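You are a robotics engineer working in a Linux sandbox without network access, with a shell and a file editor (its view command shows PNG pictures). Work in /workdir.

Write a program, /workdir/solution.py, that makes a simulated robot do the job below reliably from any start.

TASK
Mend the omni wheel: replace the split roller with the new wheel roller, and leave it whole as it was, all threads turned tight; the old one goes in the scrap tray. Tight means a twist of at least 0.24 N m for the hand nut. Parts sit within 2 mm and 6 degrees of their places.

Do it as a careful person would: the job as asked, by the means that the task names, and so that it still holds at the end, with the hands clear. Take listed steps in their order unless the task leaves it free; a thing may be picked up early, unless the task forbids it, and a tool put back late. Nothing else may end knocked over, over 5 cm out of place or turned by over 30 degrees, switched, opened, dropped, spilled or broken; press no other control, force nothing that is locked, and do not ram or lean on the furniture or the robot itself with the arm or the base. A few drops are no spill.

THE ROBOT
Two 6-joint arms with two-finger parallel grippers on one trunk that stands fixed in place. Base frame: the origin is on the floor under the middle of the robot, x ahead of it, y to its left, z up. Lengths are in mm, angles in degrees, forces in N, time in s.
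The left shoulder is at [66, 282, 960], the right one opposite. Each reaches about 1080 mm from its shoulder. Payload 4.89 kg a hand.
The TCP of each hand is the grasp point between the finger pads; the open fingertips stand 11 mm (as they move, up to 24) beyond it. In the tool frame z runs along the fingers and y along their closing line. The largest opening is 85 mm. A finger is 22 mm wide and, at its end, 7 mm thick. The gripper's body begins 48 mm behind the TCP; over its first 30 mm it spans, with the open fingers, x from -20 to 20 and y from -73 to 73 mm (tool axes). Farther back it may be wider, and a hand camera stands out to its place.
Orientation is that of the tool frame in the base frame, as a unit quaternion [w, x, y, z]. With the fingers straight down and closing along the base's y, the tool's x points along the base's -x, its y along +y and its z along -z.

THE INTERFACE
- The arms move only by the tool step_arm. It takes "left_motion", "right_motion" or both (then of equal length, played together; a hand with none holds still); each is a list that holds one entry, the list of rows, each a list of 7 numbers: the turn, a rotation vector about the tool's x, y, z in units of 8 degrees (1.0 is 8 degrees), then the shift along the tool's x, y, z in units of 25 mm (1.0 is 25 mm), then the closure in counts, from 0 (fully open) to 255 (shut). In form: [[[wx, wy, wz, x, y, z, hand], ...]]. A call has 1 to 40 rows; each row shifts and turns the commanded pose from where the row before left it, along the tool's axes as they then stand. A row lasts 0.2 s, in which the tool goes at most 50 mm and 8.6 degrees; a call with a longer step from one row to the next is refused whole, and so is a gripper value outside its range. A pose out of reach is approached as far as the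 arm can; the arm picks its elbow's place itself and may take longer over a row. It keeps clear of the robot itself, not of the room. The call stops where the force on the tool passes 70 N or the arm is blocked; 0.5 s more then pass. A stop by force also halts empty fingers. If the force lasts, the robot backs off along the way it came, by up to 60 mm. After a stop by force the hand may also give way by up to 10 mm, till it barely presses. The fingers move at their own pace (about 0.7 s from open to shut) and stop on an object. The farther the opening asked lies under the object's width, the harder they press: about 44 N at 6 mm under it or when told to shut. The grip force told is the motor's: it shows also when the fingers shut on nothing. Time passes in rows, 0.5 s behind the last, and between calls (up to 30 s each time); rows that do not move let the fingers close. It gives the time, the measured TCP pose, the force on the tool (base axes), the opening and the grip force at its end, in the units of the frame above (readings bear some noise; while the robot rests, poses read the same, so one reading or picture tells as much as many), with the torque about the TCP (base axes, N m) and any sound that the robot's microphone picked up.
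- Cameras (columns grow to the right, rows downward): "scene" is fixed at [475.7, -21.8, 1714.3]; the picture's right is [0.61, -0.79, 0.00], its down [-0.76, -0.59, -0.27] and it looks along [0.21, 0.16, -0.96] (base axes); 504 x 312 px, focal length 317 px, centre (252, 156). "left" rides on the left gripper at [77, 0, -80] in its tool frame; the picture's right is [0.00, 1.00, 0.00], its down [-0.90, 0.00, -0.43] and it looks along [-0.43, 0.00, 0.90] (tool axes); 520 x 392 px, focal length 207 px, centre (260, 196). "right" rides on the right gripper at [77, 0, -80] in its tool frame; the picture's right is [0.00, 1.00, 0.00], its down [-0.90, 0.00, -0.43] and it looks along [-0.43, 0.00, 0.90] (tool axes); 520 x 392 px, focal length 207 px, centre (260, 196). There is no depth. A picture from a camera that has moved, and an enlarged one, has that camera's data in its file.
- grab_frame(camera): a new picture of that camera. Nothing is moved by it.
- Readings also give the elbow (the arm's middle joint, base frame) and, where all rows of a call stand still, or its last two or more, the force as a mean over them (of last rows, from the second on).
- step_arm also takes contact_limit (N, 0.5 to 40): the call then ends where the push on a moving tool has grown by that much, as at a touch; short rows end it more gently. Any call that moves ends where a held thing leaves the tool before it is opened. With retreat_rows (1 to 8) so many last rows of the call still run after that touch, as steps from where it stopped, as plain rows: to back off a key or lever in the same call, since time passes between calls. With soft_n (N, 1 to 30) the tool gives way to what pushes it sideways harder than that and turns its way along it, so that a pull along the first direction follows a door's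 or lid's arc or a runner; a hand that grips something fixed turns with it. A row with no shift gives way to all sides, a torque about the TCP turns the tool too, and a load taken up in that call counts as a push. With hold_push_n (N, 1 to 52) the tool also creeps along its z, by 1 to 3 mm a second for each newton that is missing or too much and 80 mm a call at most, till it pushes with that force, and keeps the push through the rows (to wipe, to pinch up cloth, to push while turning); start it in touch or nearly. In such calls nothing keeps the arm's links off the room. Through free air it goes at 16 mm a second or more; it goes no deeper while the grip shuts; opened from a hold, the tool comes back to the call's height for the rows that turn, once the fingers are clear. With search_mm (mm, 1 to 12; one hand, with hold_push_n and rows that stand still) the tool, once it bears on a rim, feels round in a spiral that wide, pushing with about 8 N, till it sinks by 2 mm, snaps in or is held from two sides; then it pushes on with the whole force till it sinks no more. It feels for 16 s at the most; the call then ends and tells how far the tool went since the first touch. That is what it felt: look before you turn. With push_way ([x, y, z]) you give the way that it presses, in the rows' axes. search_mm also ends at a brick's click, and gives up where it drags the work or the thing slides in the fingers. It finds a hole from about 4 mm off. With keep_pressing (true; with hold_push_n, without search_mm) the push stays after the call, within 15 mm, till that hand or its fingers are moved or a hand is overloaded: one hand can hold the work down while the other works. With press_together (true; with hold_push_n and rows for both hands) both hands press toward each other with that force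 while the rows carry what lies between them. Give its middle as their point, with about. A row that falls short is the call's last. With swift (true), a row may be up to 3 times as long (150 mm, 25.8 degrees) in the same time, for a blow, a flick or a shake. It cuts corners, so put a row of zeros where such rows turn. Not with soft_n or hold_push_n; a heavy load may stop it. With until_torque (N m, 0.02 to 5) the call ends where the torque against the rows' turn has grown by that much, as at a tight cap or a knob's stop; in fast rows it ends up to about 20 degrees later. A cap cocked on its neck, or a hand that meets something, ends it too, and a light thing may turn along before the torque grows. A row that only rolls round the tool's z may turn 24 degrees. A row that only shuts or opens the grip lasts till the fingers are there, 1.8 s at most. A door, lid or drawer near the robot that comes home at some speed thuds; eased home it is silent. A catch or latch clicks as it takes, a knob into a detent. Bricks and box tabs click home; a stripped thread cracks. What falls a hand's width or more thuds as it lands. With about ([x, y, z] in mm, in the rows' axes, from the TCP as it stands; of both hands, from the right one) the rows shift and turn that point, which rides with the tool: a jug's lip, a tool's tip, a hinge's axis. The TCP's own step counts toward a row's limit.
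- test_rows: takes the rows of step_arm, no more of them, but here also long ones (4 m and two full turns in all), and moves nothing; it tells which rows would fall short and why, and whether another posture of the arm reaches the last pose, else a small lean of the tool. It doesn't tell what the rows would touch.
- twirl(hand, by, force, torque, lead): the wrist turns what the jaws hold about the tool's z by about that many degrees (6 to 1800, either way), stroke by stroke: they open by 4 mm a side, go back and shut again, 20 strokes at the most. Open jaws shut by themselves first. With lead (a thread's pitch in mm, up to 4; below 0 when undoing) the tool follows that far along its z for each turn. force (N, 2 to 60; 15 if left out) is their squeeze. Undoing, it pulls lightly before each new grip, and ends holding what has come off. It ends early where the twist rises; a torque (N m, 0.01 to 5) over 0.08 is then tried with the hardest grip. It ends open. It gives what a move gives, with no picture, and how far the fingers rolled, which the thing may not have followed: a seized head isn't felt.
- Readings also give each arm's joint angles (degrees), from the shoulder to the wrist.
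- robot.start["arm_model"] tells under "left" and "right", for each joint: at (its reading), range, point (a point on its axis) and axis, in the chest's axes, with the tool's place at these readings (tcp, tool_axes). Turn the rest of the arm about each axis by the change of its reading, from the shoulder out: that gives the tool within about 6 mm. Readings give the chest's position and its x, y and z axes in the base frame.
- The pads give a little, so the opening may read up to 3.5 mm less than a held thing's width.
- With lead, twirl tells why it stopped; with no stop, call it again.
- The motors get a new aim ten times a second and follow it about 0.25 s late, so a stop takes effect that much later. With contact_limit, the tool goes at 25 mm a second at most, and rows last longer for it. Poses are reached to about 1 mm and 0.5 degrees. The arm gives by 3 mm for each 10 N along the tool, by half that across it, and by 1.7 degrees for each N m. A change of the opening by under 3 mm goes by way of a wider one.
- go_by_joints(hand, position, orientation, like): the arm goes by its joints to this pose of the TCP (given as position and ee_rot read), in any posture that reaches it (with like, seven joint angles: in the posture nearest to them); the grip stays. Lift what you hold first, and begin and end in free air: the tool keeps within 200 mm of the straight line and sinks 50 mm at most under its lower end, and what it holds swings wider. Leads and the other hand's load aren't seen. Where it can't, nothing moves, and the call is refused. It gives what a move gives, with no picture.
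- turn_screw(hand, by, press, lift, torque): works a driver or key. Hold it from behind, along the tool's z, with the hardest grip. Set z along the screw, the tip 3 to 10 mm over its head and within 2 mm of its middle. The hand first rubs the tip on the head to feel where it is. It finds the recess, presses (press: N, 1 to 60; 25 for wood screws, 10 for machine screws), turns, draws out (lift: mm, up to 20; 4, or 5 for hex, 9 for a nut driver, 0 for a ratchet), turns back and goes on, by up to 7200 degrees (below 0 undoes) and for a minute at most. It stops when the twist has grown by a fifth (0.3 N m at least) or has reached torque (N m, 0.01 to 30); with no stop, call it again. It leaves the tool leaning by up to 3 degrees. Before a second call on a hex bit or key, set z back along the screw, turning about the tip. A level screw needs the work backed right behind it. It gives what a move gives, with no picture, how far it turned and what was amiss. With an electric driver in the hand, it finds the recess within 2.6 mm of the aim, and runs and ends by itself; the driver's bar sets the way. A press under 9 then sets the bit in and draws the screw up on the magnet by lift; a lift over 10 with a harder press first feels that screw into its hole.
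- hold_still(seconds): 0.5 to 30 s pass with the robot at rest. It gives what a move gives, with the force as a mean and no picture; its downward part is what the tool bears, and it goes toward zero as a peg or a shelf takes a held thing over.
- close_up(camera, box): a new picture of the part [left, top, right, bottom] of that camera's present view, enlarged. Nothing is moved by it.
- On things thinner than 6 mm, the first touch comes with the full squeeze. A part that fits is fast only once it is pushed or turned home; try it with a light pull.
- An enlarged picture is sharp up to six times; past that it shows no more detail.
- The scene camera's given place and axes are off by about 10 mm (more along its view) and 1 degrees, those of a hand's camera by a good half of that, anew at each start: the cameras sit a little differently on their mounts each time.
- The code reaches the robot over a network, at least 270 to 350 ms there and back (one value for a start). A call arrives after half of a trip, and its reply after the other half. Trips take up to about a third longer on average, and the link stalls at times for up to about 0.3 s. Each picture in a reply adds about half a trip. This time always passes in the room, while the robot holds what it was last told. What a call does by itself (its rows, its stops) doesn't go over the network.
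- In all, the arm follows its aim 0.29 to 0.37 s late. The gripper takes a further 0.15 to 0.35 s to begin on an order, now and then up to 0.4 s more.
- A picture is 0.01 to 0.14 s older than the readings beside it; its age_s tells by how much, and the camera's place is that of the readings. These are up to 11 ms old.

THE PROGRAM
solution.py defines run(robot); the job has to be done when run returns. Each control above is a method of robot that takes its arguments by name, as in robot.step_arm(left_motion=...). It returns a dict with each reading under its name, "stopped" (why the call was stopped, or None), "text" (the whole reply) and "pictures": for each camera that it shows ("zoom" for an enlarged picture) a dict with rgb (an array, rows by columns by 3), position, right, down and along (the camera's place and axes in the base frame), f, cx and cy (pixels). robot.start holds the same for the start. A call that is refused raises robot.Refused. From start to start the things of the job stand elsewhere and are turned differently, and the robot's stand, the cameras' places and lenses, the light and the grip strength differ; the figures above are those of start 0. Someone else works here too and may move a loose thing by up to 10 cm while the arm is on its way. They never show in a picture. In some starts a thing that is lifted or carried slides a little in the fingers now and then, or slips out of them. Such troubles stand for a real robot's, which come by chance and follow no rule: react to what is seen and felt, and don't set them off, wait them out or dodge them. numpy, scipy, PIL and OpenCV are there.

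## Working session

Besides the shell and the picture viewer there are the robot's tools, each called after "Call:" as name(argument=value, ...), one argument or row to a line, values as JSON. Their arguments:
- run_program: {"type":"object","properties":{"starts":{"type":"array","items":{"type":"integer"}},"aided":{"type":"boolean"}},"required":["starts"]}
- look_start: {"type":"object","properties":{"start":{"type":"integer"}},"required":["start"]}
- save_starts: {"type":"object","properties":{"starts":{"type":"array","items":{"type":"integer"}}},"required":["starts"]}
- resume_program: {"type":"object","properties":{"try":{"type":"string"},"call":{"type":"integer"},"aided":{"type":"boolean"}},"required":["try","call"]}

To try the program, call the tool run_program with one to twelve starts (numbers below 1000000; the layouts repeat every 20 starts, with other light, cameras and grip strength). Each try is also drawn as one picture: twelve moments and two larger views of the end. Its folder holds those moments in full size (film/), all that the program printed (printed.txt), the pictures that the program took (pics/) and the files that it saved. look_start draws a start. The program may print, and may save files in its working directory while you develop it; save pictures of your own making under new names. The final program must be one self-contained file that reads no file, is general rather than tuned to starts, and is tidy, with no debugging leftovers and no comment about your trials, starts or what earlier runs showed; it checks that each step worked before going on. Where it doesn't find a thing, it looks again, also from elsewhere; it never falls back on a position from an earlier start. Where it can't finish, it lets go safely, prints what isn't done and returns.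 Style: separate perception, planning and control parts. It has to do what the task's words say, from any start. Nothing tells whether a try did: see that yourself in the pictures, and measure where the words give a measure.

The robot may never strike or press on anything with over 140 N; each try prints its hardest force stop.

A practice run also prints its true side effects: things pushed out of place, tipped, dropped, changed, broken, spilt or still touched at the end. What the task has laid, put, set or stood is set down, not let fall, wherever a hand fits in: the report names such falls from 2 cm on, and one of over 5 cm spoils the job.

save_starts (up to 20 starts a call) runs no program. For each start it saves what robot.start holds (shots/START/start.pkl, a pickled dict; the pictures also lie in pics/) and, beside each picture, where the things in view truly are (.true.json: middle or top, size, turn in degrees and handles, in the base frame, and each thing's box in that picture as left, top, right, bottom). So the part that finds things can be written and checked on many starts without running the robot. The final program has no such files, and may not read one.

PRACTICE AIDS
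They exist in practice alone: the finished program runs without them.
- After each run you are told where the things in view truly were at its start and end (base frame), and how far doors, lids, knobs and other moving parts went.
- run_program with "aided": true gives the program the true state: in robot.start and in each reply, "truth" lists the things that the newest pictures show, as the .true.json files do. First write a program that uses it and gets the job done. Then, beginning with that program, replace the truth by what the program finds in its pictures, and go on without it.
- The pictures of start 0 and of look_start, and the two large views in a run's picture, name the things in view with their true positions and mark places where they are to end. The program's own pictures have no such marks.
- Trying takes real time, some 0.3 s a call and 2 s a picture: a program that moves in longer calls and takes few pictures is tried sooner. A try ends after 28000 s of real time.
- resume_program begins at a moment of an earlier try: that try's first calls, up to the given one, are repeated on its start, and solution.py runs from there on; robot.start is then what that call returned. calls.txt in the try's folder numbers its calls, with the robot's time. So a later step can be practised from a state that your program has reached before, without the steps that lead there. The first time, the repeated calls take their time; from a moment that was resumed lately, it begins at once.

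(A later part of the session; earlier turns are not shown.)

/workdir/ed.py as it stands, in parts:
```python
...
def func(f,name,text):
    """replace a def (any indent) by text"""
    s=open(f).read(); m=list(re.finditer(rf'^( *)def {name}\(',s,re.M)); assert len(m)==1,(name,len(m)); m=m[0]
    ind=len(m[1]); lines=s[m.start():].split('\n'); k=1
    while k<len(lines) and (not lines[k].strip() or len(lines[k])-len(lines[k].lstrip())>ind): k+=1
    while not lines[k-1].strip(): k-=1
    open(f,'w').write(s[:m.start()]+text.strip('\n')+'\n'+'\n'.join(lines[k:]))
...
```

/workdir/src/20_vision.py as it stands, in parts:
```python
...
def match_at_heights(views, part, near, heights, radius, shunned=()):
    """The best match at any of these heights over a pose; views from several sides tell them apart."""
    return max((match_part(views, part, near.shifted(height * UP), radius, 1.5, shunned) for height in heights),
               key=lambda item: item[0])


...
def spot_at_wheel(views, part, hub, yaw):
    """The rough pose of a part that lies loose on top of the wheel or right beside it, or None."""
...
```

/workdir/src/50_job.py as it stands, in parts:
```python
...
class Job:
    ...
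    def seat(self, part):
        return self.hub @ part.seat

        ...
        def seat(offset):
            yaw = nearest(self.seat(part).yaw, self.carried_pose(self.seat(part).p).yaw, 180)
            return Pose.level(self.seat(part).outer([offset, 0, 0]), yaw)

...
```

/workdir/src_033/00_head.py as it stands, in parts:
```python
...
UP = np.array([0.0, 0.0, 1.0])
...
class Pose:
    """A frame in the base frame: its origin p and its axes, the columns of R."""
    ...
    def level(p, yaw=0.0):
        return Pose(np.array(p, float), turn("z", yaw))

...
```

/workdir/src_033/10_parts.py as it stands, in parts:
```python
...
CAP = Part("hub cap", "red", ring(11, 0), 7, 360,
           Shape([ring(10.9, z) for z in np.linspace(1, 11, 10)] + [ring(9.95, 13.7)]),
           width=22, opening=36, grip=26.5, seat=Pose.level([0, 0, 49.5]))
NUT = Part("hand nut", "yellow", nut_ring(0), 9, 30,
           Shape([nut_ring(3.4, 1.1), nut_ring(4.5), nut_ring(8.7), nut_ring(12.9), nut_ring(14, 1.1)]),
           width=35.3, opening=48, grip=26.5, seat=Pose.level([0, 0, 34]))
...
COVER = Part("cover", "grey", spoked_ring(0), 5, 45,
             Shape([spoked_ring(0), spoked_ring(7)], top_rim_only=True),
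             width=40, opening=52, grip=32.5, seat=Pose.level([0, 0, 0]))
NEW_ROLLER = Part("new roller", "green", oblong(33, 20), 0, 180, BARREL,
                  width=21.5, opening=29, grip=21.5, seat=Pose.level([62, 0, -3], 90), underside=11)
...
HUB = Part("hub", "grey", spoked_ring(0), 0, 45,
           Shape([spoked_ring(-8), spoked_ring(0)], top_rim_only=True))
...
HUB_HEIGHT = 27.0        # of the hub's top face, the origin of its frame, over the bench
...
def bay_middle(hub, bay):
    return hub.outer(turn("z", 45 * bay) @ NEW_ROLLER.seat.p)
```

```bash
cd /workdir && sed -n 108,165p src/20_vision.py; cat src/30_plan.py src/40_hand.py
```

```text
        return np.sum(shows & self.seen, 0) / np.maximum(np.sum(self.seen, 0), 1)

    def distance(self, point):
        return np.linalg.norm(self.points[..., :2] - point[:2], axis=-1)

    def share(self, mask, kernel):
        """At each place, the share of the kernel's cells that the mask fills."""
        return cv2.filter2D(mask.astype(np.float32), -1, kernel / kernel.sum(),
                            borderType=cv2.BORDER_CONSTANT)

    def band(self, inner, outer):
        steps = np.arange(-int(outer / self.cell), int(outer / self.cell) + 1) * self.cell
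        r = np.hypot(*np.meshgrid(steps, steps))
        return ((r >= inner) & (r <= outer)).astype(np.float32)

    def stencil(self, outline, yaw, radius):
        half = int(radius / self.cell)
        corners = (outline @ turn("z", yaw).T)[:, :2] / self.cell + half
        return cv2.fillPoly(np.zeros((2 * half + 1,) * 2, np.float32),
                            [np.round(corners * 16).astype(np.int32)], 1.0, shift=4)

    def peak(self, score):
        index = np.unravel_index(np.argmax(score), score.shape)
        return float(score[index]), self.points[index].copy()


@dataclass
class Edges:
    """Points of a shape with the pixels where their edges were found."""
    points: np.ndarray
    pixels: np.ndarray
    normals: np.ndarray
    sought: int

    def misses(self, view, pose):
        return np.sum((view.project(pose.outer(self.points)) - self.pixels) * self.normals, -1)


def find_edges(view, part, pose, reach):
    """Seek the part's outline in the picture, up to reach (mm) from where the pose puts it."""
    points, along, outward = part.shape.outline(pose.inner(view.camera.p))
    seen = view.sees(pose.outer(points))
    points, along, outward = points[seen], along[seen], outward[seen]
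    if len(points) < 8:
        return Edges(np.zeros((0, 3)), np.zeros((0, 2)), np.zeros((0, 2)), 8)
    pixels = view.project(pose.outer(points))
    normals = (view.project(pose.outer(points + 0.1 * along)) - pixels)[:, ::-1] * [1, -1]
    normals /= np.linalg.norm(normals, axis=1, keepdims=True) + 1e-9
    out = view.project(pose.outer(points + 0.1 * outward)) - pixels
    normals *= np.sign(np.sum(normals * out, 1))[:, None]

    span = max(2.5, reach * view.magnification(pose.p))
    steps = np.arange(-np.ceil(span) - 3, np.ceil(span) + 3.1, 0.5)
    image = view.rgb @ CONTRAST[part.colour].astype(np.float32)
    lines = view.sample(image, pixels[:, None] + steps[:, None] * normals[:, None])
    fall = -ndimage.gaussian_filter1d(lines, 1.6, axis=1, order=1, mode="nearest")
    crest = (fall > np.roll(fall, 1, 1)) & (fall >= np.roll(fall, -1, 1)) & (abs(steps) <= span)
    best = np.argmax(crest * fall * (1 - 0.4 * (steps / span) ** 2).clip(0), 1).clip(1, len(steps) - 2)
# =============================================================================
# Planning
# =============================================================================

USUAL_BENCH_Z = 740.0    # where the search for the wheel begins
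HIGH_Z = 1095.0          # the hands are over everything that stands on the bench
HOLD_DOWN_WIDTH = 63.0
ANY_SWING = np.array([0, 30, -30, 60, -60, 90])
ASLANT = 7.0             # a part that leans more than this is first set upright
STACK = (CAP, NUT, SPROCKET, COVER)
WHEEL_TOUR = ((150, 0, 50, 230), (150, 0, 0, 180), (60, 0, 0, 180), (0, 20, -30, 190),
              (-30, 0, 0, 180), (-120, 0, 0, 180), (-120, -10, -50, 230))


def viewpoint(hand, point, swing, pitch, aside, distance):
    """The tool pose from which the camera looks at the point; swing is from the easy yaw."""
    yaw = hand.easy_yaw(point) + hand.sign * swing
    axes = tool_at(point, yaw, pitch).R
    camera = point + aside * heading(yaw + 90) - distance * axes @ [-0.431, 0, 0.902]
    return Pose(camera - axes @ [77, 0, -80], axes)


def parking_pose(hand):
    return tool_at([420, 400 * hand.sign, HIGH_Z], 0)


def finger_room(tool, opening, things):
    """How far the open fingertips stay from the things, (point, radius) pairs; 12 is room enough."""
    corners = tool.outer([[x, side * (opening / 2 + y), 24]
                          for x in (-11, 0, 11) for y in (0, 7) for side in (1, -1)])
    return min([12] + [np.hypot(*(corners - point).T[:2]).min() - radius for point, radius in things])


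def roomiest(tools, opening, things):
    """The first of these tool poses that leaves the fingers room; if need be, slid a little off centre."""
    choices = [(tool.nudged([slide, 0, 0, 0, 0, 0]), abs(slide) / 2) for slide in (0, 6, -6) for tool in tools]
    return max(choices, key=lambda choice: finger_room(choice[0], opening, things) - choice[1])[0]


def grasp_pose(hand, part, pose, things=()):
    """Where the tool takes the part: a roller across its barrel, the nut by two lobes a side."""
    point, yaw = pose.p + part.grip * UP, hand.easy_yaw(pose.p)
    if part.shape is BARREL:
        return tool_at(point, nearest(pose.yaw, yaw, 180))
    if part is NUT:
        yaw = nearest(pose.yaw + NUT.period / 2, yaw, NUT.period)
    return roomiest([tool_at(point, yaw + swing) for swing in ANY_SWING], part.opening, things)


def hold_down_pose(helper, hub):
    """The helper leans in from its side, its fingertips on two opposite spokes of the cover."""
    yaw = nearest(hub.yaw + HUB.period / 2, -55.0 * helper.sign, HUB.period)
    axes = tool_at(hub.p, yaw, -47).R
    return Pose(hub.p + 7.5 * UP - heading(yaw) - axes @ [11, 0, fingertip(HOLD_DOWN_WIDTH)], axes)


def choose_spots(views, hand, wheel, things, parts):
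    """For each part a place on bare bench near the wheel, with room for the hand all round.

    things are (point, radius) pairs of the low things known. Whatever else isn't bench may be
    tall or may be the bench's edge, and gets a wider berth.
    """
    chart = Map(views, wheel, 420, 4.0)
    bare = ndimage.binary_closing(chart.mask("bench") > 0.4, iterations=1)
    room = np.full(bare.shape, np.inf)
    for point, radius in things:
        bare |= chart.distance(point) < radius + 18
        room = np.minimum(room, chart.distance(point) - radius)
    berth = ndimage.distance_transform_edt(bare) * chart.cell
    reach = chart.distance(hand.base)
    effort = 0.05 * chart.distance(wheel) + np.interp(reach, [0, 400, 790, 870, 1300], [400, 0, 0, 10, 440])
    spots = {}
    for part in sorted(parts, key=lambda part: -part.radius):
        spare = np.minimum(berth - max(80, part.radius + 25), room - max(52, part.radius + 15))
        _, spots[part] = chart.peak(np.minimum(spare, 8) - effort)
        room = np.minimum(room, chart.distance(spots[part]) - part.radius)
    return spots


def choose_lane(views, hand, wheel):
    """A place on the bench, with the yaw along which the tool has room to lean far forward and back."""
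    chart = Map(views, wheel, 600, 5.0)
    bare, lanes = chart.mask("bench") > 0.4, []
    room = np.minimum(ndimage.distance_transform_edt(bare) * chart.cell / 95, 1)
    for yaw in hand.easy_yaw(wheel) + np.array([0, 25, -25, 50, -50, 75]):
        clear = chart.share(bare, chart.stencil(oblong(480, 150) + [90, 0, 0], yaw, 340))
        awkward = (chart.distance(hand.base) < 420) | (chart.distance(hand.base - 240 * heading(yaw)) > 820)
        score, point = chart.peak(clear + room - awkward)
        lanes.append((score, Pose.level(point, yaw)))
    return max(lanes, key=lambda item: item[0])[1]


def plan_roll(hand, part, pose, lane, things):
    """How to bring a part that lies awkwardly to the lane and nearer to upright: the fingers' opening,
    and the tool's poses as it takes the part and as it sets it down.

    The fingers close across the slope and then lean forward. A part that is hemmed in is only moved.
    So is one that lies upside down, until it is in the lane, where they can take it leaning back.
    """
    opening = part.opening if part is COVER else 2 * part.radius + 12
    middle = pose.outer([0, 0, 16 if part is COVER else part.waist])
    tip, easy = at_height(middle, max(middle[2] - 4.5, lane.p[2] + 2)), hand.easy_yaw(middle)

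    def pinch(yaws, pitch=0):
        from_tip = [pitch / 4, 0, -fingertip(opening - 13), 0, 0, 0]
        return roomiest([tool_at(tip, yaw, pitch).nudged(from_tip) for yaw in yaws], opening, things)

    across = pinch([easy + np.clip(nearest(bearing(-pose.R[:, 2]) - easy, 0), -165, 165)])
    if pose.tilt > 165 and flat_distance(middle, lane.p) < 40:
        pick, pitch = pinch([lane.yaw], -40), 50 if part is CAP else 65     # the top-heavy cap topples back
    elif ASLANT < pose.tilt <= 165 and finger_room(across, opening, things) > 0:
        pick, pitch = across, min(pose.tilt, 65)
    else:
        pick, pitch = pinch(easy + ANY_SWING), 0
    return opening, pick, tool_at(lane.p, lane.yaw, pitch).nudged([*-pick.inner(middle), 0, 0, 0])
# =============================================================================
# Control
# =============================================================================

class Hand:
    """One arm with its gripper. It keeps the newest readings."""

    def __init__(self, robot, side):
        self.robot, self.side = robot, side
        self.sign = 1 if side == "left" else -1
        self.base = np.add(robot.start["chest position"], robot.start["arm_model"][side]["point"][0])
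        self.load, self.load_width = None, 0.0
        self.note(robot.start)
        self.closure = closure_for(self.width)

    def note(self, reply):
        side = self.side
        w, x, y, z = reply[f"{side}_ee_rot"]
        self.pose = Pose(np.array(reply[f"{side}_position"], float),
                         Rotation.from_quat([x, y, z, w]).as_matrix())
        self.width = reply[f"{side}_width"]
        self.force = np.array(reply[f"{side}_ft_force"])
        self.twist = reply[f"{side}_ft_torque"][2]
        self.stopped = reply["stopped"]
        self.heard_snap = "snap" in reply["text"]

    def easy_yaw(self, point):
        """The yaw that puts the wrist in the middle of its range over this point."""
        lean = np.degrees(np.arcsin(133 / flat_distance(point, self.base)))
        return bearing(point - self.base) + self.sign * lean

    def within_reach(self, pose):
        """The pose, drawn in toward the arm's base as far as the elbow needs to stay bent."""
        wrist = pose.outer([0, 0, -242]) - self.base
        farthest = np.hypot(np.sqrt(795 ** 2 - wrist[2] ** 2) + 100, 133)
        return pose.shifted(at_height(wrist, 0) * min(farthest / np.hypot(*wrist[:2]) - 1, 0))

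    def yaw_at(self, pose):
        return nearest(bearing(pose.R[:, 1]) - 90, self.easy_yaw(pose.p))

    @property
    def yaw(self):
        return self.yaw_at(self.pose)

    def play(self, rows, **options):
        rows = [[*map(float, row), self.closure] for row in rows]
        self.note(self.robot.step_arm(**{f"{self.side}_motion": [rows]}, **options))
        if self.load and self.width < self.load_width - 9:
            lost, self.load = self.load, None
            raise Mishap(f"the {lost.name} is not in the fingers")

    def rows_through(self, poses):
        steps = [a.inverse() @ b for a, b in zip([self.pose, *poses], poses)]
        return [[*Rotation.from_matrix(s.R).as_rotvec(degrees=True) / 8, *s.p / 25] for s in steps]

    def line(self, start, end, stride):
        """Poses from start to end; the yaw goes round the way that the wrist allows."""
        swing = self.yaw_at(end) - self.yaw_at(start)
        lean = Rotation.from_matrix((turn("z", swing) @ start.R).T @ end.R).as_rotvec(degrees=True)
        count = int(max(np.linalg.norm(end.p - start.p) / stride,
                        np.hypot(swing, np.linalg.norm(lean)) / 8.2)) + 1
        return [Pose(start.p + t * (end.p - start.p), turn("z", t * swing) @ start.R)
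                .nudged([0, 0, 0, *t * lean]) for t in np.arange(1, count + 1) / count]

    def move(self, *waypoints):
        """Go through the waypoints in straight lines, as far as they are in reach, and come to rest."""
        stride, poses = 30.0 if self.load else 42.0, []
        waypoints = [self.within_reach(pose) for pose in waypoints]
        for start, end in zip([self.pose, *waypoints], waypoints):
            poses += [self.within_reach(pose) for pose in self.line(start, end, stride)] + [end]
        poses.append(waypoints[-1])
        for _ in range(10):
            batch, poses = poses[:MOST_ROWS], poses[MOST_ROWS:]
            self.play(self.rows_through(batch))
            if self.stopped and "left the tool" not in self.stopped:
                raise Failure(f"the {self.side} arm was held up: {self.stopped}")
            if self.stopped:     # fingers that spring back from a touch also end a call
                reached = np.argmin([np.linalg.norm(pose.p - self.pose.p) for pose in batch])
                poses = self.line(self.pose, batch[reached], stride) + batch[reached + 1:] + poses
            if not poses:
                break
        if np.linalg.norm(self.pose.p - waypoints[-1].p) > 20:
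            raise Failure(f"the {self.side} arm can't reach {waypoints[-1].p.round()}")

    def feel_to(self, target, newtons=5):
        """Go slowly to the target; tells whether something was touched on the way."""
        self.play(self.rows_through(self.line(self.pose, target, 5.0)[:MOST_ROWS]), contact_limit=newtons)
        return bool(self.stopped)

    def settle(self, target):
        """Take out the last millimetre or two; rows under a held push run true."""
        for _ in range(3):
            self.play(self.rows_through(self.line(self.pose, target, 5.0)), hold_push_n=1)
            if flat_distance(self.pose.p, target.p) < 0.45 and abs(self.pose.p[2] - target.p[2]) < 0.9:
                return

    def press(self, newtons, rows, line=None, way=-UP, **options):
        """Creep up or down, at 0.4 mm a row for each newton, till the push is that strong.

        It first lines up over the pose given as line, or else gives way to what pushes it aside.
        """
        line = line or self.pose.shifted(0.15 * self.force)
        poses = self.line(self.pose, Pose(at_height(line.p, self.pose.p[2]), line.R), 5.0)
        poses = (poses + poses[-1:] * rows)[:MOST_ROWS]
        self.play(self.rows_through(poses), hold_push_n=newtons,
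                  push_way=[float(c) for c in way @ self.pose.R], **options)

    def creep(self, distance, newtons, line=None):
        """Press on for as long as it takes to rise by that distance, or to sink if it's negative."""
        self.press(newtons, int(abs(distance) / (0.4 * newtons)) + 3, line, np.sign(distance) * UP)

    def rest(self, rows=1, **options):
        self.play([[0] * 6] * rows, **options)

    def roll(self, degrees, rate, **options):
        """Turn about the upright tool, anticlockwise from above, by rate degrees a row."""
        count = int(abs(degrees) / rate) + 1
        self.play([[0, 0, -degrees / count / 8, 0, 0, 0]] * count, **options)

    def set_opening(self, width):
        """The fingers go to this opening during the next move."""
        self.load, self.closure = None, closure_for(width)

    def release(self, width):
        """Ease off any push, then open."""
        self.press(1, 3)
        self.set_opening(width)
        self.rest()

    def grip(self, part, slack=3.5):
        self.load, self.closure = None, SHUT
        self.rest()
        if self.width < 10 or abs(self.width - part.width) > slack:
            raise Mishap(f"the fingers didn't close on the {part.name}")
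        self.load, self.load_width = part, self.width
```

```bash
cd /workdir && sed -n 1,330p src/50_job.py
```

```text
# =============================================================================
# The job
# =============================================================================

HOVER = 42.0             # the tool looks at a part from this far over its grasp
STROKE = 300.0           # the nut's turn with each grip
TIGHT = 0.38             # the twist aimed for, well over the 0.24 N m asked
TRIES = 5


class Job:
    """The steps of the repair, with what is known of the bench."""

    def __init__(self, robot):
        self.robot = robot
        self.hands = [Hand(robot, "left"), Hand(robot, "right")]
        self.eyes = {hand: Eye(hand) for hand in self.hands}
        self.hand, self.helper = self.hands
        self.hub = None          # its x axis passes through the split roller's bay
        self.first_yaw = None    # the hub's, as it was found
        self.where = {}          # each thing's pose as last known
        self.held = None         # the pose of the worker's load in its tool frame
        self.clutter = []        # what has been seen or felt close to the part to be taken
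        self.holding_down = False

    def steps(self):
        return [("find the wheel, the new roller and the tray", self.survey),
                *((f"take off the {part.name}", partial(self.lay_aside, part)) for part in STACK),
                ("put the split roller in the scrap tray", partial(self.shift, OLD_ROLLER, self.scrap)),
                ("fit the new roller", partial(self.shift, NEW_ROLLER, self.fit_roller)),
                ("put back the cover", partial(self.shift, COVER, self.fit_on_square)),
                ("put back the sprocket", partial(self.shift, SPROCKET, self.fit_on_square)),
                ("screw the hand nut tight", partial(self.shift, NUT, self.fit_nut)),
                ("push on the hub cap", partial(self.shift, CAP, self.fit_cap)),
                ("check the wheel and the tray", self.final_check)]

    @property
    def eye(self):
        return self.eyes[self.hand]

    @property
    def bench_z(self):
        return self.hub.p[2] - HUB_HEIGHT

    @property
    def wheel_foot(self):
        return at_height(self.hub.p, self.bench_z)

    def seat(self, part):
        return self.hub @ part.seat

    def mounted(self, part):
        return flat_distance(self.where[part].p, self.seat(part).p) < 6 and self.where[part].tilt < ASLANT

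    def things(self, but=None):
        """The middle and the radius of each thing known."""
        return [(self.hub.p, HUB.radius)] + [(pose.p, CRADLE_RADIUS if part is NEW_ROLLER else part.radius)
                                             for part, pose in self.where.items() if part is not but]

    def obstacles(self, part):
        """What the fingers keep off as they take a part that lies on the bench or on top of the wheel."""
        on_top = self.where[part].outer([0, 0, part.waist])[2] > self.hub.p[2]
        return self.clutter + ([(self.hub.p, SPROCKET.radius)] if on_top else self.things(but=part))

    def loose_grasp(self, part):
        return grasp_pose(self.hand, part, self.where[part], self.obstacles(part))

    # --- looking -------------------------------------------------------------

    def wheel_sightings(self):
        """Likely places of the wheel: from the first pictures, then from other viewpoints."""
        def scene(reply):
            view = View(reply["pictures"]["scene"])
            return view.balance(view.bench_colour())

        def likely(views):
            found = sorted((spot_wheel(view, USUAL_BENCH_Z) for view in views), key=lambda item: -item[0])
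            return [point for score, point in found if score > 0.55]

        yield from likely([scene(self.robot.start)])
        yield from likely([eye.look() for eye in self.eyes.values()])
        for hand, other in zip(self.hands, self.hands[::-1]):
            for x, y in ((500, 300), (700, 150), (500, 0)):
                other.move(parking_pose(other))
                hand.move(tool_at([x, y * hand.sign, HIGH_Z], 0))
                yield from likely([self.eyes[hand].look(), scene(self.robot.grab_frame(camera="scene"))])

    def find_wheel(self):
        for hand in self.hands:
            hand.move(hand.pose.no_lower_than(HIGH_Z))
        for point in self.wheel_sightings():
            self.hand, self.helper = self.hands if point[1] > -150 else self.hands[::-1]
            self.helper.move(parking_pose(self.helper))
            self.hand.move(viewpoint(self.hand, point, 150, 10, 0, 440))
            self.eye.look()
            pose, share = measure_wheel(self.eye.look(point, 135), point, (-40, -20, 0, 20, 40))
            if share > 0.5:
                return pose
        raise Failure("the wheel is nowhere to be seen")

    def survey(self):
        """Find the wheel, learn the camera's mount from views all round it, find the split roller."""
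        self.hub = self.find_wheel()
        for _ in range(2):
            views, poses = [], []
            for station in WHEEL_TOUR:
                self.hand.move(viewpoint(self.hand, self.hub.p + 25 * UP, *station))
                view = self.eye.look(self.hub.p, 100)
                pose, share = measure_wheel(view, self.hub.p, (-12, 0, 12))
                if share > 0.5:
                    views.append(view)
                    poses.append(pose)
            if len(views) < 5:
                continue
            _, self.hub, _ = calibrate([self.eye.correct(view) for view in views], poses)
            error, hub, share = calibrate([self.eye.correct(view) for view in views], poses, self.feel_height())
            greens = green_shares(views, hub)
            if share > 0.6 and np.min(greens) < 0.3 and np.sort(greens)[1] > 0.5:
                self.eye.mount_error = error
                self.hub = hub @ Pose.level([0, 0, 0], 45 * np.argmin(greens))
                self.first_yaw = self.hub.yaw
                self.where = {part: self.seat(part) for part in (*STACK, OLD_ROLLER)}
                for part in (NEW_ROLLER, TRAY):
                    self.where[part] = self.search(part, self.hub.p)
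                return
        raise Failure("the wheel and its split roller can't be made out")

    def feel_height(self):
        """The hub's height, by a touch of the fingertips on the cap."""
        self.hand.set_opening(4)
        touch = tool_at(self.hub.p + (CAP_TOP + fingertip(4)) * UP, self.hand.yaw)
        self.travel(touch.shifted(12 * UP))
        short = self.lower(touch, 3)
        if abs(short) > 6:
            raise Failure("the hub cap is not where it was seen")
        return self.hub.p[2] + short

    def overlook(self, point):
        """Two whole pictures from high over a point of the bench, taken from opposite sides."""
        swings = sorted((-90, 90), key=lambda swing: abs(
            self.hand.easy_yaw(point) + self.hand.sign * swing - self.hand.yaw))
        views = []
        for swing in swings:
            self.travel(viewpoint(self.hand, at_height(point, self.bench_z), swing, 10, 0, 470))
            views.append(self.eye.look())
        return views

    def pick_out(self, views, part, point):
        """The part's rough pose on the bench round that point if the views show it, else None."""
        height = CRADLE_HEIGHT if part is NEW_ROLLER else part.underside
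        near = Pose.level(at_height(point, self.bench_z + height), self.where.get(part, self.hub).yaw)
        shunned = [(self.hub.p, HUB.radius + 8)] + [(pose.p, other.radius) for other, pose in self.where.items()
                                                    if other.colour == part.colour and other is not part]
        score, pose = match_part(views, part, near, 330, 2.5, shunned, "bench")
        return pose if score > (0.1 if part is NUT else 0.35) else None      # the nut's underside is brass

    def search(self, part, near):
        """Seek a thing on the bench, from over the place where it should be and then all round."""
        around = [self.hub.p + 160 * heading(angle) for angle in (180, 90, 270, 0)]
        for point in (near, self.hub.p, *around):
            pose = self.pick_out(self.overlook(point), part, point)
            if pose:
                return pose
        raise Failure(f"the {part.name} is nowhere to be seen")

    def views_round(self, point, distance, radius):
        views = []
        for swing in (120, 0, -120):
            self.travel(viewpoint(self.hand, point, swing, 0, 0, distance))
            views.append(self.eye.look(point, radius))
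        return views

    def find_again(self, part):
        """Seek a part that has fallen or been moved, and see how it lies and what is near it."""
        last = self.where[part]
        rough = (spot_at_wheel(self.views_round(self.hub.p + 15 * UP, 240, 125), part, self.hub, last.yaw)
                 or self.search(part, last.p))
        on_top = rough.p[2] > self.hub.p[2] - 1
        if part is OLD_ROLLER or (part is NEW_ROLLER and on_top):
            return rough
        views = self.views_round(rough.p + 10 * UP, 215, part.radius + 50)
        if part is NEW_ROLLER:
            return measure_stray_roller(views, rough, self.bench_z)
        floor_z = self.hub.p[2] + COVER_THICKNESS if on_top else self.bench_z
        if not on_top:
            self.clutter += spot_clutter(views, at_height(rough.p, floor_z), part.radius)
        return measure_fallen(views, part, rough, floor_z) or rough

    def locate(self, part):
        """Hover over a loose part and measure it, following it if it has been moved. Tells whether it
        lies upright."""
        for _ in range(4):
            guess = self.where[part]
            if guess.tilt > ASLANT:
                break
            self.travel(self.loose_grasp(part).shifted(HOVER * UP))
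            pose = measure_part(self.eye.look(guess.p, part.radius + 28), part, guess, 22)
            self.where[part] = pose or self.find_again(part)
            if pose and flat_distance(pose.p, guess.p) < 6 and abs(nearest(pose.yaw - guess.yaw, 0)) < 15:
                return True
        return False

    def measure_hub(self, view):
        rim = COVER if self.mounted(COVER) else HUB
        pose, share = fit_pose([view], rim, self.hub, reaches=(4.0, 2.0, 1.0, 0.5))
        if share > 0.35:
            self.hub = Pose.level(at_height(pose.p, self.hub.p[2]), pose.yaw)
        return share > 0.35

    def look_at_wheel(self, swings=(0, 90, -90)):
        """A view from over the wheel, which also renews the hub's pose."""
        for swing in swings:
            self.travel(viewpoint(self.hand, self.hub.p + 25 * UP, swing, 0, 0, 185))
            view = self.eye.look(self.hub.p + 5 * UP, 88)
            if self.measure_hub(view):
                return view
        raise Failure("the wheel is not on its stand as it was")

    def find_in_wheel(self, part):
        """The part's pose if it is on the shaft or, for a roller, in the bay; else None."""
        if part.shape is not BARREL:
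            poses = (measure_on_shaft(self.look_at_wheel((swing, swing + 20)), part, self.seat(part))
                     for swing in (0, 90))
            return next(filter(None, poses), None)
        to_bay = self.hand.sign * nearest(self.hub.yaw + 180 - self.hand.easy_yaw(self.hub.p), 0)
        view = self.look_at_wheel((np.clip(to_bay, -150, 150), 0))
        score, pose = match_part([view], part, self.seat(part), 10, 1.0)
        if score < 0.35:
            return None
        return measure_part(view, part, self.seat(part), 10) if part is NEW_ROLLER else self.seat(part)

    def free_spot(self, part):
        """A place for the part on the bench as it now is, with room left for those to follow."""
        views = self.overlook(self.hub.p)
        for thing in (NEW_ROLLER, TRAY):
            self.where[thing] = self.pick_out(views, thing, self.hub.p) or self.where[thing]
        waiting = [part] + [other for other in STACK if other is not part and self.mounted(other)]
        return choose_spots(views, self.hand, self.wheel_foot, self.things(), waiting)[part]

    # --- taking --------------------------------------------------------------

    def travel(self, target):
        """Go up, across and down. A load is carried low unless it has to pass over the shaft."""
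        hand, start = self.hand, self.hand.pose
        if flat_distance(start.p, target.p) < 8:
            return hand.move(target)
        low = hand.load and passing_distance(start.p, target.p, self.hub.p) > hand.load.radius + 40
        level = max(self.hub.p[2] + (60 if low else 108), start.p[2], target.p[2])
        hand.move(start.no_lower_than(level), target.no_lower_than(level), target)

    def shift(self, part, put):
        """Take a part and put it in its next place; after a mishap find it and begin again."""
        for _ in range(TRIES):
            try:
                self.take(part)
                put(part)
                return
            except Mishap as mishap:
                print(f"{mishap}; looking for it")
            self.empty_hands(part)
            if part is OLD_ROLLER and self.scrap_in_tray():
                return
            self.where[part] = self.find_in_wheel(part) or self.find_again(part)
        raise Failure(f"the {part.name} keeps getting away")

    def empty_hands(self, part):
        """Let go after a mishap, and note over which place on the bench the part last was."""
        last = self.hand.pose @ self.held if self.held else self.where[part]
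        self.held = None
        if self.hand.closure == SHUT:
            self.hand.set_opening(max(part.opening, self.hand.width + 10))
        self.hand.rest(2)
        self.let_wheel_go()
        self.where[part] = Pose.level(at_height(last.p, self.bench_z + part.underside), last.yaw)

    def roll_over(self, part, lane):
        """Pinch a part that lies awkwardly, and set it down in the lane, turned toward upright."""
        hand = self.hand
        opening, pick, place = plan_roll(hand, part, self.where[part], lane, self.obstacles(part))
        hand.set_opening(opening)
        self.close_on(part, pick, slack=np.inf)
        hand.creep(12, 6)
        self.travel(tool_at(place.p + 55 * UP, lane.yaw))
        hand.move(place.shifted(55 * UP))
        self.lower(place, 3)
        hand.release(opening)
        away = hand.pose.nudged([0, 0, -40, 0, 0, 0]).shifted(15 * UP)
        hand.move(away, tool_at(away.p + 50 * UP, lane.yaw))
        self.where[part] = lane
        self.where[part] = self.find_again(part)

    def pick_up(self, part):
        """Take a part that lies loose, after setting it upright if need be."""
        lane = None
        for _ in range(2 * TRIES):
            self.hand.set_opening(part.opening)
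            if self.locate(part):
                self.grasp(part, self.loose_grasp(part))
                return self.hand.creep(12, 6)
            if part.shape is BARREL:
                break
            lane = lane or choose_lane(self.overlook(self.hub.p), self.hand, self.wheel_foot)
            self.roll_over(part, lane)
        raise Mishap(f"the {part.name} doesn't lie so that it can be taken")

    def take(self, part):
        if not self.mounted(part):
            return self.pick_up(part)
        self.hand.set_opening(part.opening)
        pose = self.find_in_wheel(part)
        if pose is None:
            raise Mishap(f"the {part.name} is not in the wheel")
        self.where[part] = pose
        if part is CAP:
            self.pull_cap()
        elif part is NUT:
            self.unscrew_nut()
        else:
            self.grasp(part, grasp_pose(self.hand, part, pose))
        self.lift_clear(part)

    def close_on(self, part, pose, slack=3.5):
        hand = self.hand
        self.travel(pose.shifted(HOVER * UP))
        if hand.feel_to(pose.shifted(UP)) and hand.pose.p[2] > pose.p[2] + 3:
            self.clutter += [(hand.pose.outer([0, side * (hand.width / 2 + 7), 24]), 16) for side in (1, -1)]
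            raise Mishap(f"something is in the way of the {part.name}")
        hand.settle(pose)
        hand.grip(part, slack)
        self.clutter = []
```

```bash
cd /workdir && sed -n 331,645p src/50_job.py
```

```text
    def grasp(self, part, pose):
        self.close_on(part, pose)
        self.held = self.hand.pose.inverse() @ self.where[part]

    def clearance(self, part):
        """How far over its seat a part is clear of the wheel."""
        return 28.0 if part.shape is BARREL else SHAFT_LENGTH + 7 - part.seat.p[2]

    def height_over(self, pose):
        return (self.hand.pose @ self.held).p[2] - pose.p[2]

    def lift_clear(self, part):
        """Draw a part up out of the wheel; if the wheel comes along, let both down again."""
        start = self.hand.pose
        for step in (3, 70, 70):
            missing = self.clearance(part) - self.height_over(self.seat(part))
            if missing > 0:
                self.hand.creep(min(missing, step), 6)
            if self.hand.force[2] < -2.6:
                self.lower(start, 3)
                self.let_go(part)
                raise Mishap(f"the {part.name} sticks to the wheel")

    def comes_away(self):
        """Pull too weakly to lift the wheel; tells whether the gripped part follows."""
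        self.hand.press(1, 3)
        before = self.hand.pose.p[2]
        self.hand.creep(5, 2)
        return self.hand.pose.p[2] > before + 3.5 and self.hand.force[2] > -2.3

    def hold_wheel_down(self):
        helper, pose = self.helper, hold_down_pose(self.helper, self.hub)
        back = -heading(helper.yaw_at(pose))
        self.travel(tool_at(at_height(self.hub.p, 1000), bearing(back)))
        helper.set_opening(HOLD_DOWN_WIDTH)
        self.holding_down = True
        helper.move(pose.shifted(170 * back + 230 * UP), pose.shifted(45 * back + 85 * UP),
                    pose.shifted(14 * UP))
        helper.settle(pose.shifted(8 * UP))
        helper.creep(-10, 4)
        helper.press(15, 5, keep_pressing=True)
        if helper.force[2] < 10 or abs(helper.pose.p[2] - pose.p[2]) > 4:
            raise Mishap("the helping hand is not on the cover")
        return bearing(back)

    def let_wheel_go(self):
        if self.holding_down:
            pose = hold_down_pose(self.helper, self.hub)
            back = -heading(self.helper.yaw_at(pose))
            self.hand.move(self.hand.pose.no_lower_than(self.hub.p[2] + 125))
            self.helper.release(HOLD_DOWN_WIDTH + 12)
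            self.helper.move(pose.shifted(16 * UP), pose.shifted(90 * back + 45 * UP),
                             pose.shifted(200 * back + 250 * UP), parking_pose(self.helper))
            self.holding_down = False

    def pull_cap(self):
        self.grasp(CAP, tool_at(self.where[CAP].p + CAP.grip * UP, self.hold_wheel_down()))
        for newtons in (14, 16, 17):
            self.hand.press(newtons, 6, way=UP)
            if self.height_over(self.seat(CAP)) > 9:
                return self.let_wheel_go()
        raise Failure("the hub cap won't come off")

    def regrip_nut(self, end):
        """Take the nut anew with the wrist at one end (1 or -1) of its range."""
        hand, nut = self.hand, self.where[NUT]
        yaw = nearest(nut.yaw + NUT.period / 2, hand.easy_yaw(nut.p) + end * STROKE / 2, NUT.period)
        if hand.load:
            hand.release(NUT.opening)
        hand.roll(yaw - hand.yaw, 23)
        hand.settle(tool_at(nut.p + NUT.grip * UP, yaw))
        hand.grip(NUT)
        self.held = hand.pose.inverse() @ Pose.level(nut.p, hand.yaw - NUT.period / 2)

    def turn_nut(self, degrees, rate, **options):
        """Turn it and follow it along the thread; gives how far it rose."""
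        before = self.hand.pose.p[2]
        self.hand.roll(degrees, rate, **options)
        rose = self.hand.pose.p[2] - before
        height = np.clip(self.where[NUT].p[2] + rose - self.seat(NUT).p[2], 0, THREAD_LENGTH + 2)
        self.where[NUT] = Pose.level(self.seat(NUT).p + height * UP, self.hand.yaw - NUT.period / 2)
        return rose

    def unscrew_nut(self):
        over = grasp_pose(self.hand, NUT, self.where[NUT])
        self.travel(over.shifted(HOVER * UP))
        self.hand.feel_to(over)
        for _ in range(14):
            self.regrip_nut(-1)
            rose = self.turn_nut(STROKE, 22, hold_push_n=2)
            if (rose < 0.7 or self.height_over(self.seat(NUT)) > THREAD_LENGTH) and self.comes_away():
                return
        raise Failure("the hand nut won't come off")

    # --- putting -------------------------------------------------------------

    def bring(self, part, target, clear):
        """Carry the part to clear over the target, see how it sits in the fingers, and give the
        tool pose that puts it there."""
        hand = self.hand
        for _ in range(3):
            self.travel((target @ self.held.inverse()).shifted(clear * UP))
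            expected = hand.pose @ self.held
            seen = measure_held(self.eye.look(expected.p + part.waist * UP, part.radius + 14), part, expected)
            self.held = hand.pose.inverse() @ seen
            if np.linalg.norm(seen.p - expected.p) < 2.5 and (expected.inverse() @ seen).tilt < 3:
                break
        return target @ self.held.inverse()

    def lower(self, goal, newtons):
        """Let the load down to the goal until it bears; gives how far short of it that was."""
        for _ in range(3):
            self.hand.creep(min(goal.p[2] - self.hand.pose.p[2], 0) - 2, newtons, goal)
            if self.hand.force[2] > 0.4 * newtons or self.hand.pose.p[2] < goal.p[2] - 8:
                break
        return self.hand.pose.p[2] - goal.p[2]

    def let_go(self, part):
        pose = self.hand.pose @ self.held
        self.hand.release(part.opening)
        self.where[part], self.held = Pose.level(pose.p, pose.yaw), None

    def carried_pose(self, point):
        """The level pose that the load has at this point when the wrist is at ease."""
        return Pose.level(point, (tool_at(point, self.hand.easy_yaw(point)) @ self.held).yaw)

    def lay_aside(self, part):
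        self.shift(part, partial(self.set_down, self.free_spot(part)))

    def set_down(self, spot, part):
        for _ in range(TRIES):
            target = self.carried_pose(spot + part.underside * UP)
            if self.lower(self.bring(part, target, 22), 4) < 5:
                self.let_go(part)
                self.where[part] = Pose.level(at_height(self.where[part].p, target.p[2]), self.where[part].yaw)
                if self.locate(part):
                    return
                raise Mishap(f"the {part.name} has fallen over")
            self.hand.creep(25, 6)
            spot = self.free_spot(part)
        raise Failure(f"there is no free place for the {part.name}")

    def tray_view(self):
        """A view of the tray, which also renews its pose."""
        for _ in range(4):
            tray = self.where[TRAY]
            self.travel(viewpoint(self.hand, tray.p + 15 * UP, 0, -15, 0, 200))
            view = self.eye.look(tray.p, 130)
            score, pose = match_part([view], TRAY, tray, 60, 2.0)
            self.where[TRAY] = pose if score > 0.5 else self.search(TRAY, tray.p)
            if score > 0.5 and flat_distance(pose.p, tray.p) < 25:
                return view
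        raise Failure("the scrap tray can't be made out")

    def scrap_in_tray(self):
        view = self.tray_view()
        floor = self.where[TRAY].shifted((TRAY_FLOOR + OLD_ROLLER.underside) * UP)
        return match_part([view], OLD_ROLLER, floor, 45, 1.0)[0] > 0.25

    def scrap(self, part):
        for _ in range(TRIES):
            self.tray_view()
            tray = self.where[TRAY]
            point = tray.p + (TRAY_FLOOR + part.underside) * UP
            yaw = nearest(tray.yaw + 90, self.carried_pose(point).yaw, 180)
            if self.lower(self.bring(part, Pose.level(point, yaw), 30), 4) < 8:
                self.let_go(part)
                if self.scrap_in_tray():
                    return
                raise Mishap("the split roller is not in the tray")
            self.hand.creep(20, 6)
        raise Failure("something is in the way in the scrap tray")

    def fit_roller(self, part):
        """Lower it between the forks, giving way as its pins find the notches. Where its barrel
        meets a fork, try a little further along."""
        def seat(offset):
            yaw = nearest(self.seat(part).yaw, self.carried_pose(self.seat(part).p).yaw, 180)
            return Pose.level(self.seat(part).outer([offset, 0, 0]), yaw)

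        for offset in (0, 1, -1, 0, 2, -2, 3, -3):
            self.bring(part, seat(offset), self.clearance(part))
            self.measure_hub(self.eye.look(self.hub.outer([25, 0, 0]), 75))
            self.lower(seat(offset) @ self.held.inverse(), 2.5)
            for _ in range(3):
                if 1.5 < self.height_over(seat(offset)) < 8:
                    self.hand.press(3.5, 4)
            if self.height_over(seat(offset)) < 7:
                return self.confirm(part)
            self.lift_clear(part)
        raise Failure("the new roller won't go into its forks")

    def slide_on(self, part, seat, allowed):
        """Lower a part over the shaft; tells whether it sank to within allowed of its seat."""
        goal = self.bring(part, seat, self.clearance(part))
        if self.lower(goal, 6) > allowed:
            self.hand.rest(10, hold_push_n=8, search_mm=3)
        if self.height_over(seat) > allowed:
            self.lift_clear(part)
            return False
        return True

    def fit_on_square(self, part):
        """The cover or the sprocket. It goes back turned as it was; failing that, a step further."""
        for steps in (0, 1, -1, 2, 0):
            yaw = nearest(self.hub.yaw + steps * part.period, self.carried_pose(self.hub.p).yaw, 90)
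            if self.slide_on(part, Pose.level(self.seat(part).p, yaw), 2.5):
                return self.confirm(part)
        raise Failure(f"the {part.name} won't go on the shaft")

    def fit_nut(self, part):
        if not any(self.slide_on(part, self.carried_pose(self.seat(part).p), THREAD_LENGTH + 3)
                   for _ in range(TRIES)):
            raise Failure("the hand nut won't go on the shaft")
        nut = self.hand.pose @ self.held
        self.where[NUT] = Pose.level(at_height(self.hub.p, nut.p[2]), nut.yaw)
        for _ in range(14):
            self.regrip_nut(1)
            self.turn_nut(-STROKE, 12, hold_push_n=4, until_torque=0.15)
            if self.hand.stopped and self.tighten():
                self.turn_wheel_back()
                return self.confirm(part)
        self.let_go(part)
        raise Mishap("the hand nut doesn't take the thread")

    def tighten(self):
        """Turn on in small steps; tells whether the nut is tight, not just turning stiffly."""
        hand, tight_readings = self.hand, 0
        for step in range(25):
            if hand.yaw < hand.easy_yaw(hand.pose.p) - 168 or (step > 8 and hand.twist < 0.1):
                return False
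            self.turn_nut(-2.5, 1.5)
            if hand.twist > 0.25 and self.where[NUT].p[2] > self.seat(NUT).p[2] + 4.5:
                self.let_go(NUT)
                raise Mishap("the hand nut jams on the thread")
            tight_readings += hand.twist > TIGHT
            if tight_readings == 2:
                return True
        return False

    def turn_wheel_back(self):
        """Tightening takes the wheel round within its play on the stand; undo that by the held nut."""
        for _ in range(3):
            seen = self.measure_hub(self.eye.look(self.hub.p + 5 * UP, 88))
            off = nearest(self.first_yaw - self.hub.yaw, 0)
            if not seen or not 0.4 < off < 5:
                return
            self.turn_nut(off, 0.7, hold_push_n=1)

    def fit_cap(self, part):
        seat = self.seat(part)
        for _ in range(TRIES):
            self.lower(self.bring(part, self.carried_pose(seat.p), self.clearance(part)), 4)
            for newtons in (20, 28):
                self.hand.press(newtons, 8)
                if self.hand.heard_snap:
                    break
            if self.hand.heard_snap or (self.height_over(seat) < 2 and not self.comes_away()):
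                return self.confirm(part)
            self.lift_clear(part)
        raise Failure("the hub cap won't snap on")

    def confirm(self, part):
        """Let go of a part just fitted and see that it sits in its place."""
        self.let_go(part)
        pose = self.find_in_wheel(part)
        if pose is None or np.linalg.norm(pose.p - self.seat(part).p) > 2.2:
            raise Mishap(f"the {part.name} doesn't sit right")
        self.where[part] = pose

    def final_check(self):
        views = [self.look_at_wheel((swing, swing + 20)) for swing in (0, 90, -90)]
        if np.min(green_shares(views, self.hub)) < 0.4:
            raise Failure("a roller is missing from the wheel")
        if not self.scrap_in_tray():
            self.shift(OLD_ROLLER, self.scrap)

    def withdraw(self):
        """Put down whatever is still held, and take both hands away."""
        def put_aside():
            part = self.hand.load
            if part and self.held and self.height_over(self.seat(part)) > self.clearance(part) - 3:
                self.set_down(self.free_spot(part), part)

        def let_down():
            if self.hand.load:
                self.lower(tool_at(at_height(self.hand.pose.p, self.bench_z + 20), self.hand.yaw), 4)
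                self.hand.release(self.hand.load.opening)

        def rise():
            self.hand.move(self.hand.pose.no_lower_than(HIGH_Z), parking_pose(self.hand))

        for action in (put_aside, let_down, self.let_wheel_go, rise):
            try:
                action()
            except (Failure, Mishap, self.robot.Refused) as trouble:
                print(f"while withdrawing: {trouble}")


def run(robot):
    job = Job(robot)
    to_do = job.steps()
    try:
        while to_do:
            to_do[0][1]()
            print(f"done: {to_do.pop(0)[0]}")
    except (Failure, Mishap, robot.Refused) as trouble:
        print(f"stopped because {trouble}")
        print("not done: " + "; ".join(name for name, _ in to_do))
    job.withdraw()
```

```bash
cd /workdir && cat ed.py && cat > e12.py <<'EOF'
from ed import *
func(V, 'spot_at_wheel', '''def spot_at_wheel(views, part, hub, yaw):
    """The rough pose of a part that lies loose on top of the wheel or, if small, right beside it; or None."""
    shunned = {COVER: [(hub.p, 40)], NEW_ROLLER: [(bay_middle(hub, bay), 18) for bay in range(1, 8)]}
    middle, heights = Pose.level(hub.p + part.underside * UP, yaw), range(0, max(21, int(part.seat.p[2]) + 7), 4)
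    found = [match_at_heights(views, part, middle, heights, HUB.radius, shunned.get(part, ()))]
    if part in (CAP, NUT):
        found.append(match_at_heights(views, part, middle, [-HUB_HEIGHT], 110, [(hub.p, HUB.radius + 5)]))
    score, pose = max(found, key=lambda item: item[0])
    return pose if score > 0.45 else None
''')
EOF
python e12.py && grep -n "def spot_at_wheel" -A 12 src/20_vision.py; cat x_slip.py; cat x_slip2.py
```

```text
import re
def sub(f,a,b):
    s=open(f).read(); assert s.count(a)==1,(f,a,s.count(a)); open(f,'w').write(s.replace(a,b))
def func(f,name,text):
    """replace a def (any indent) by text"""
    s=open(f).read(); m=list(re.finditer(rf'^( *)def {name}\(',s,re.M)); assert len(m)==1,(name,len(m)); m=m[0]
    ind=len(m[1]); lines=s[m.start():].split('\n'); k=1
    while k<len(lines) and (not lines[k].strip() or len(lines[k])-len(lines[k].lstrip())>ind): k+=1
    while not lines[k-1].strip(): k-=1
    open(f,'w').write(s[:m.start()]+text.strip('\n')+'\n'+'\n'.join(lines[k:]))
G,P,V,PL,H,J=('src/'+n+'.py' for n in('00_head','10_parts','20_vision','30_plan','40_hand','50_job'))
324:def spot_at_wheel(views, part, hub, yaw):
325-    """The rough pose of a part that lies loose on top of the wheel or, if small, right beside it; or None."""
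326-    shunned = {COVER: [(hub.p, 40)], NEW_ROLLER: [(bay_middle(hub, bay), 18) for bay in range(1, 8)]}
327-    middle, heights = Pose.level(hub.p + part.underside * UP, yaw), range(0, max(21, int(part.seat.p[2]) + 7), 4)
328-    found = [match_at_heights(views, part, middle, heights, HUB.radius, shunned.get(part, ()))]
329-    if part in (CAP, NUT):
330-        found.append(match_at_heights(views, part, middle, [-HUB_HEIGHT], 110, [(hub.p, HUB.radius + 5)]))
331-    score, pose = max(found, key=lambda item: item[0])
332-    return pose if score > 0.45 else None
333-
334-
335-def spot_clutter(views, point, radius):
336-    """(point, radius) pairs that cover whatever stands on the bench near a part of that radius."""

# ---- practice only: let each part go once over the wheel, from a small height, to exercise the recovery
_rng = None; _dropped = set()
_bring = Job.bring
def _drop(job, part):
    global _rng
    hand = job.hand
    _rng = _rng or np.random.default_rng(int(abs(job.robot.start['left_ft_force'][0] * 1000 + job.robot.start['right_ft_force'][1] * 7000 + job.hub.p[0])))
    _dropped.add(part)
    if part.shape is BARREL:
        a = job.hub.yaw + 22.5 + 45 * _rng.integers(8); r = _rng.uniform(30, 40)
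        pose = Pose.level(job.hub.p + r * heading(a) + 16 * UP, nearest(a + _rng.uniform(-15, 15), job.carried_pose(job.hub.p).yaw, 180))
    elif part is COVER:
        yaw = job.carried_pose(job.hub.p).yaw; k = 2 + 4 * _rng.integers(2)
        pose = Pose.level(job.hub.p + 55 * heading(yaw + 45 * (k + 2)) + 14 * UP, yaw)
    else:
        tool = hand.easy_yaw(job.hub.p)
        a = nearest(job.hub.yaw + 22.5, tool + 180 * _rng.integers(2), 45); r = {CAP: 42, NUT: 52, SPROCKET: 56}[part]
        pose = job.carried_pose(job.hub.p + r * heading(a) + 11 * UP)
    job.travel((pose @ job.held.inverse()).no_lower_than(job.hub.p[2] + 108))
    hand.creep(-3, 3)
    job.lower((pose @ job.held.inverse()).shifted(-4 * UP), 2)
    L('DROP', part.name)
    hand.closure = closure_for(part.opening); hand.rest(3)
    hand.creep(40, 6)
    hand.closure = SHUT; hand.rest(); hand.rest(2)
def bring(self, part, target, clear):
    if part not in _dropped: _drop(self, part)
    return _bring(self, part, target, clear)
Job.bring = bring

# ---- practice only: let the cover go from carrying height near the rim; stop once it is back on
_rng = None; _count = {}
_bring = Job.bring
def _drop(job, part):
    global _rng
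    hand = job.hand
    _rng = _rng or np.random.default_rng(int(abs(job.robot.start['left_ft_force'][0] * 1000 + job.robot.start['right_ft_force'][1] * 7000 + job.hub.p[0])))
    pose = job.carried_pose(job.hub.p + _rng.uniform(65, 115) * heading(_rng.uniform(0, 360)) + 66 * UP)
    job.travel(pose @ job.held.inverse())
    L('DROP', part.name)
    hand.closure = closure_for(part.opening); hand.rest(3)
    hand.closure = SHUT; hand.rest(); hand.rest(2)
def bring(self, part, target, clear):
    key = (part, flat_distance(target.p, self.hub.p) < 10)
    _count[key] = _count.get(key, 0) + 1
    if part is COVER and _count[key] <= (1 if key[1] else 2): _drop(self, part)
    return _bring(self, part, target, clear)
Job.bring = bring
_steps = Job.steps
Job.steps = lambda self: _steps(self)[:9]
```

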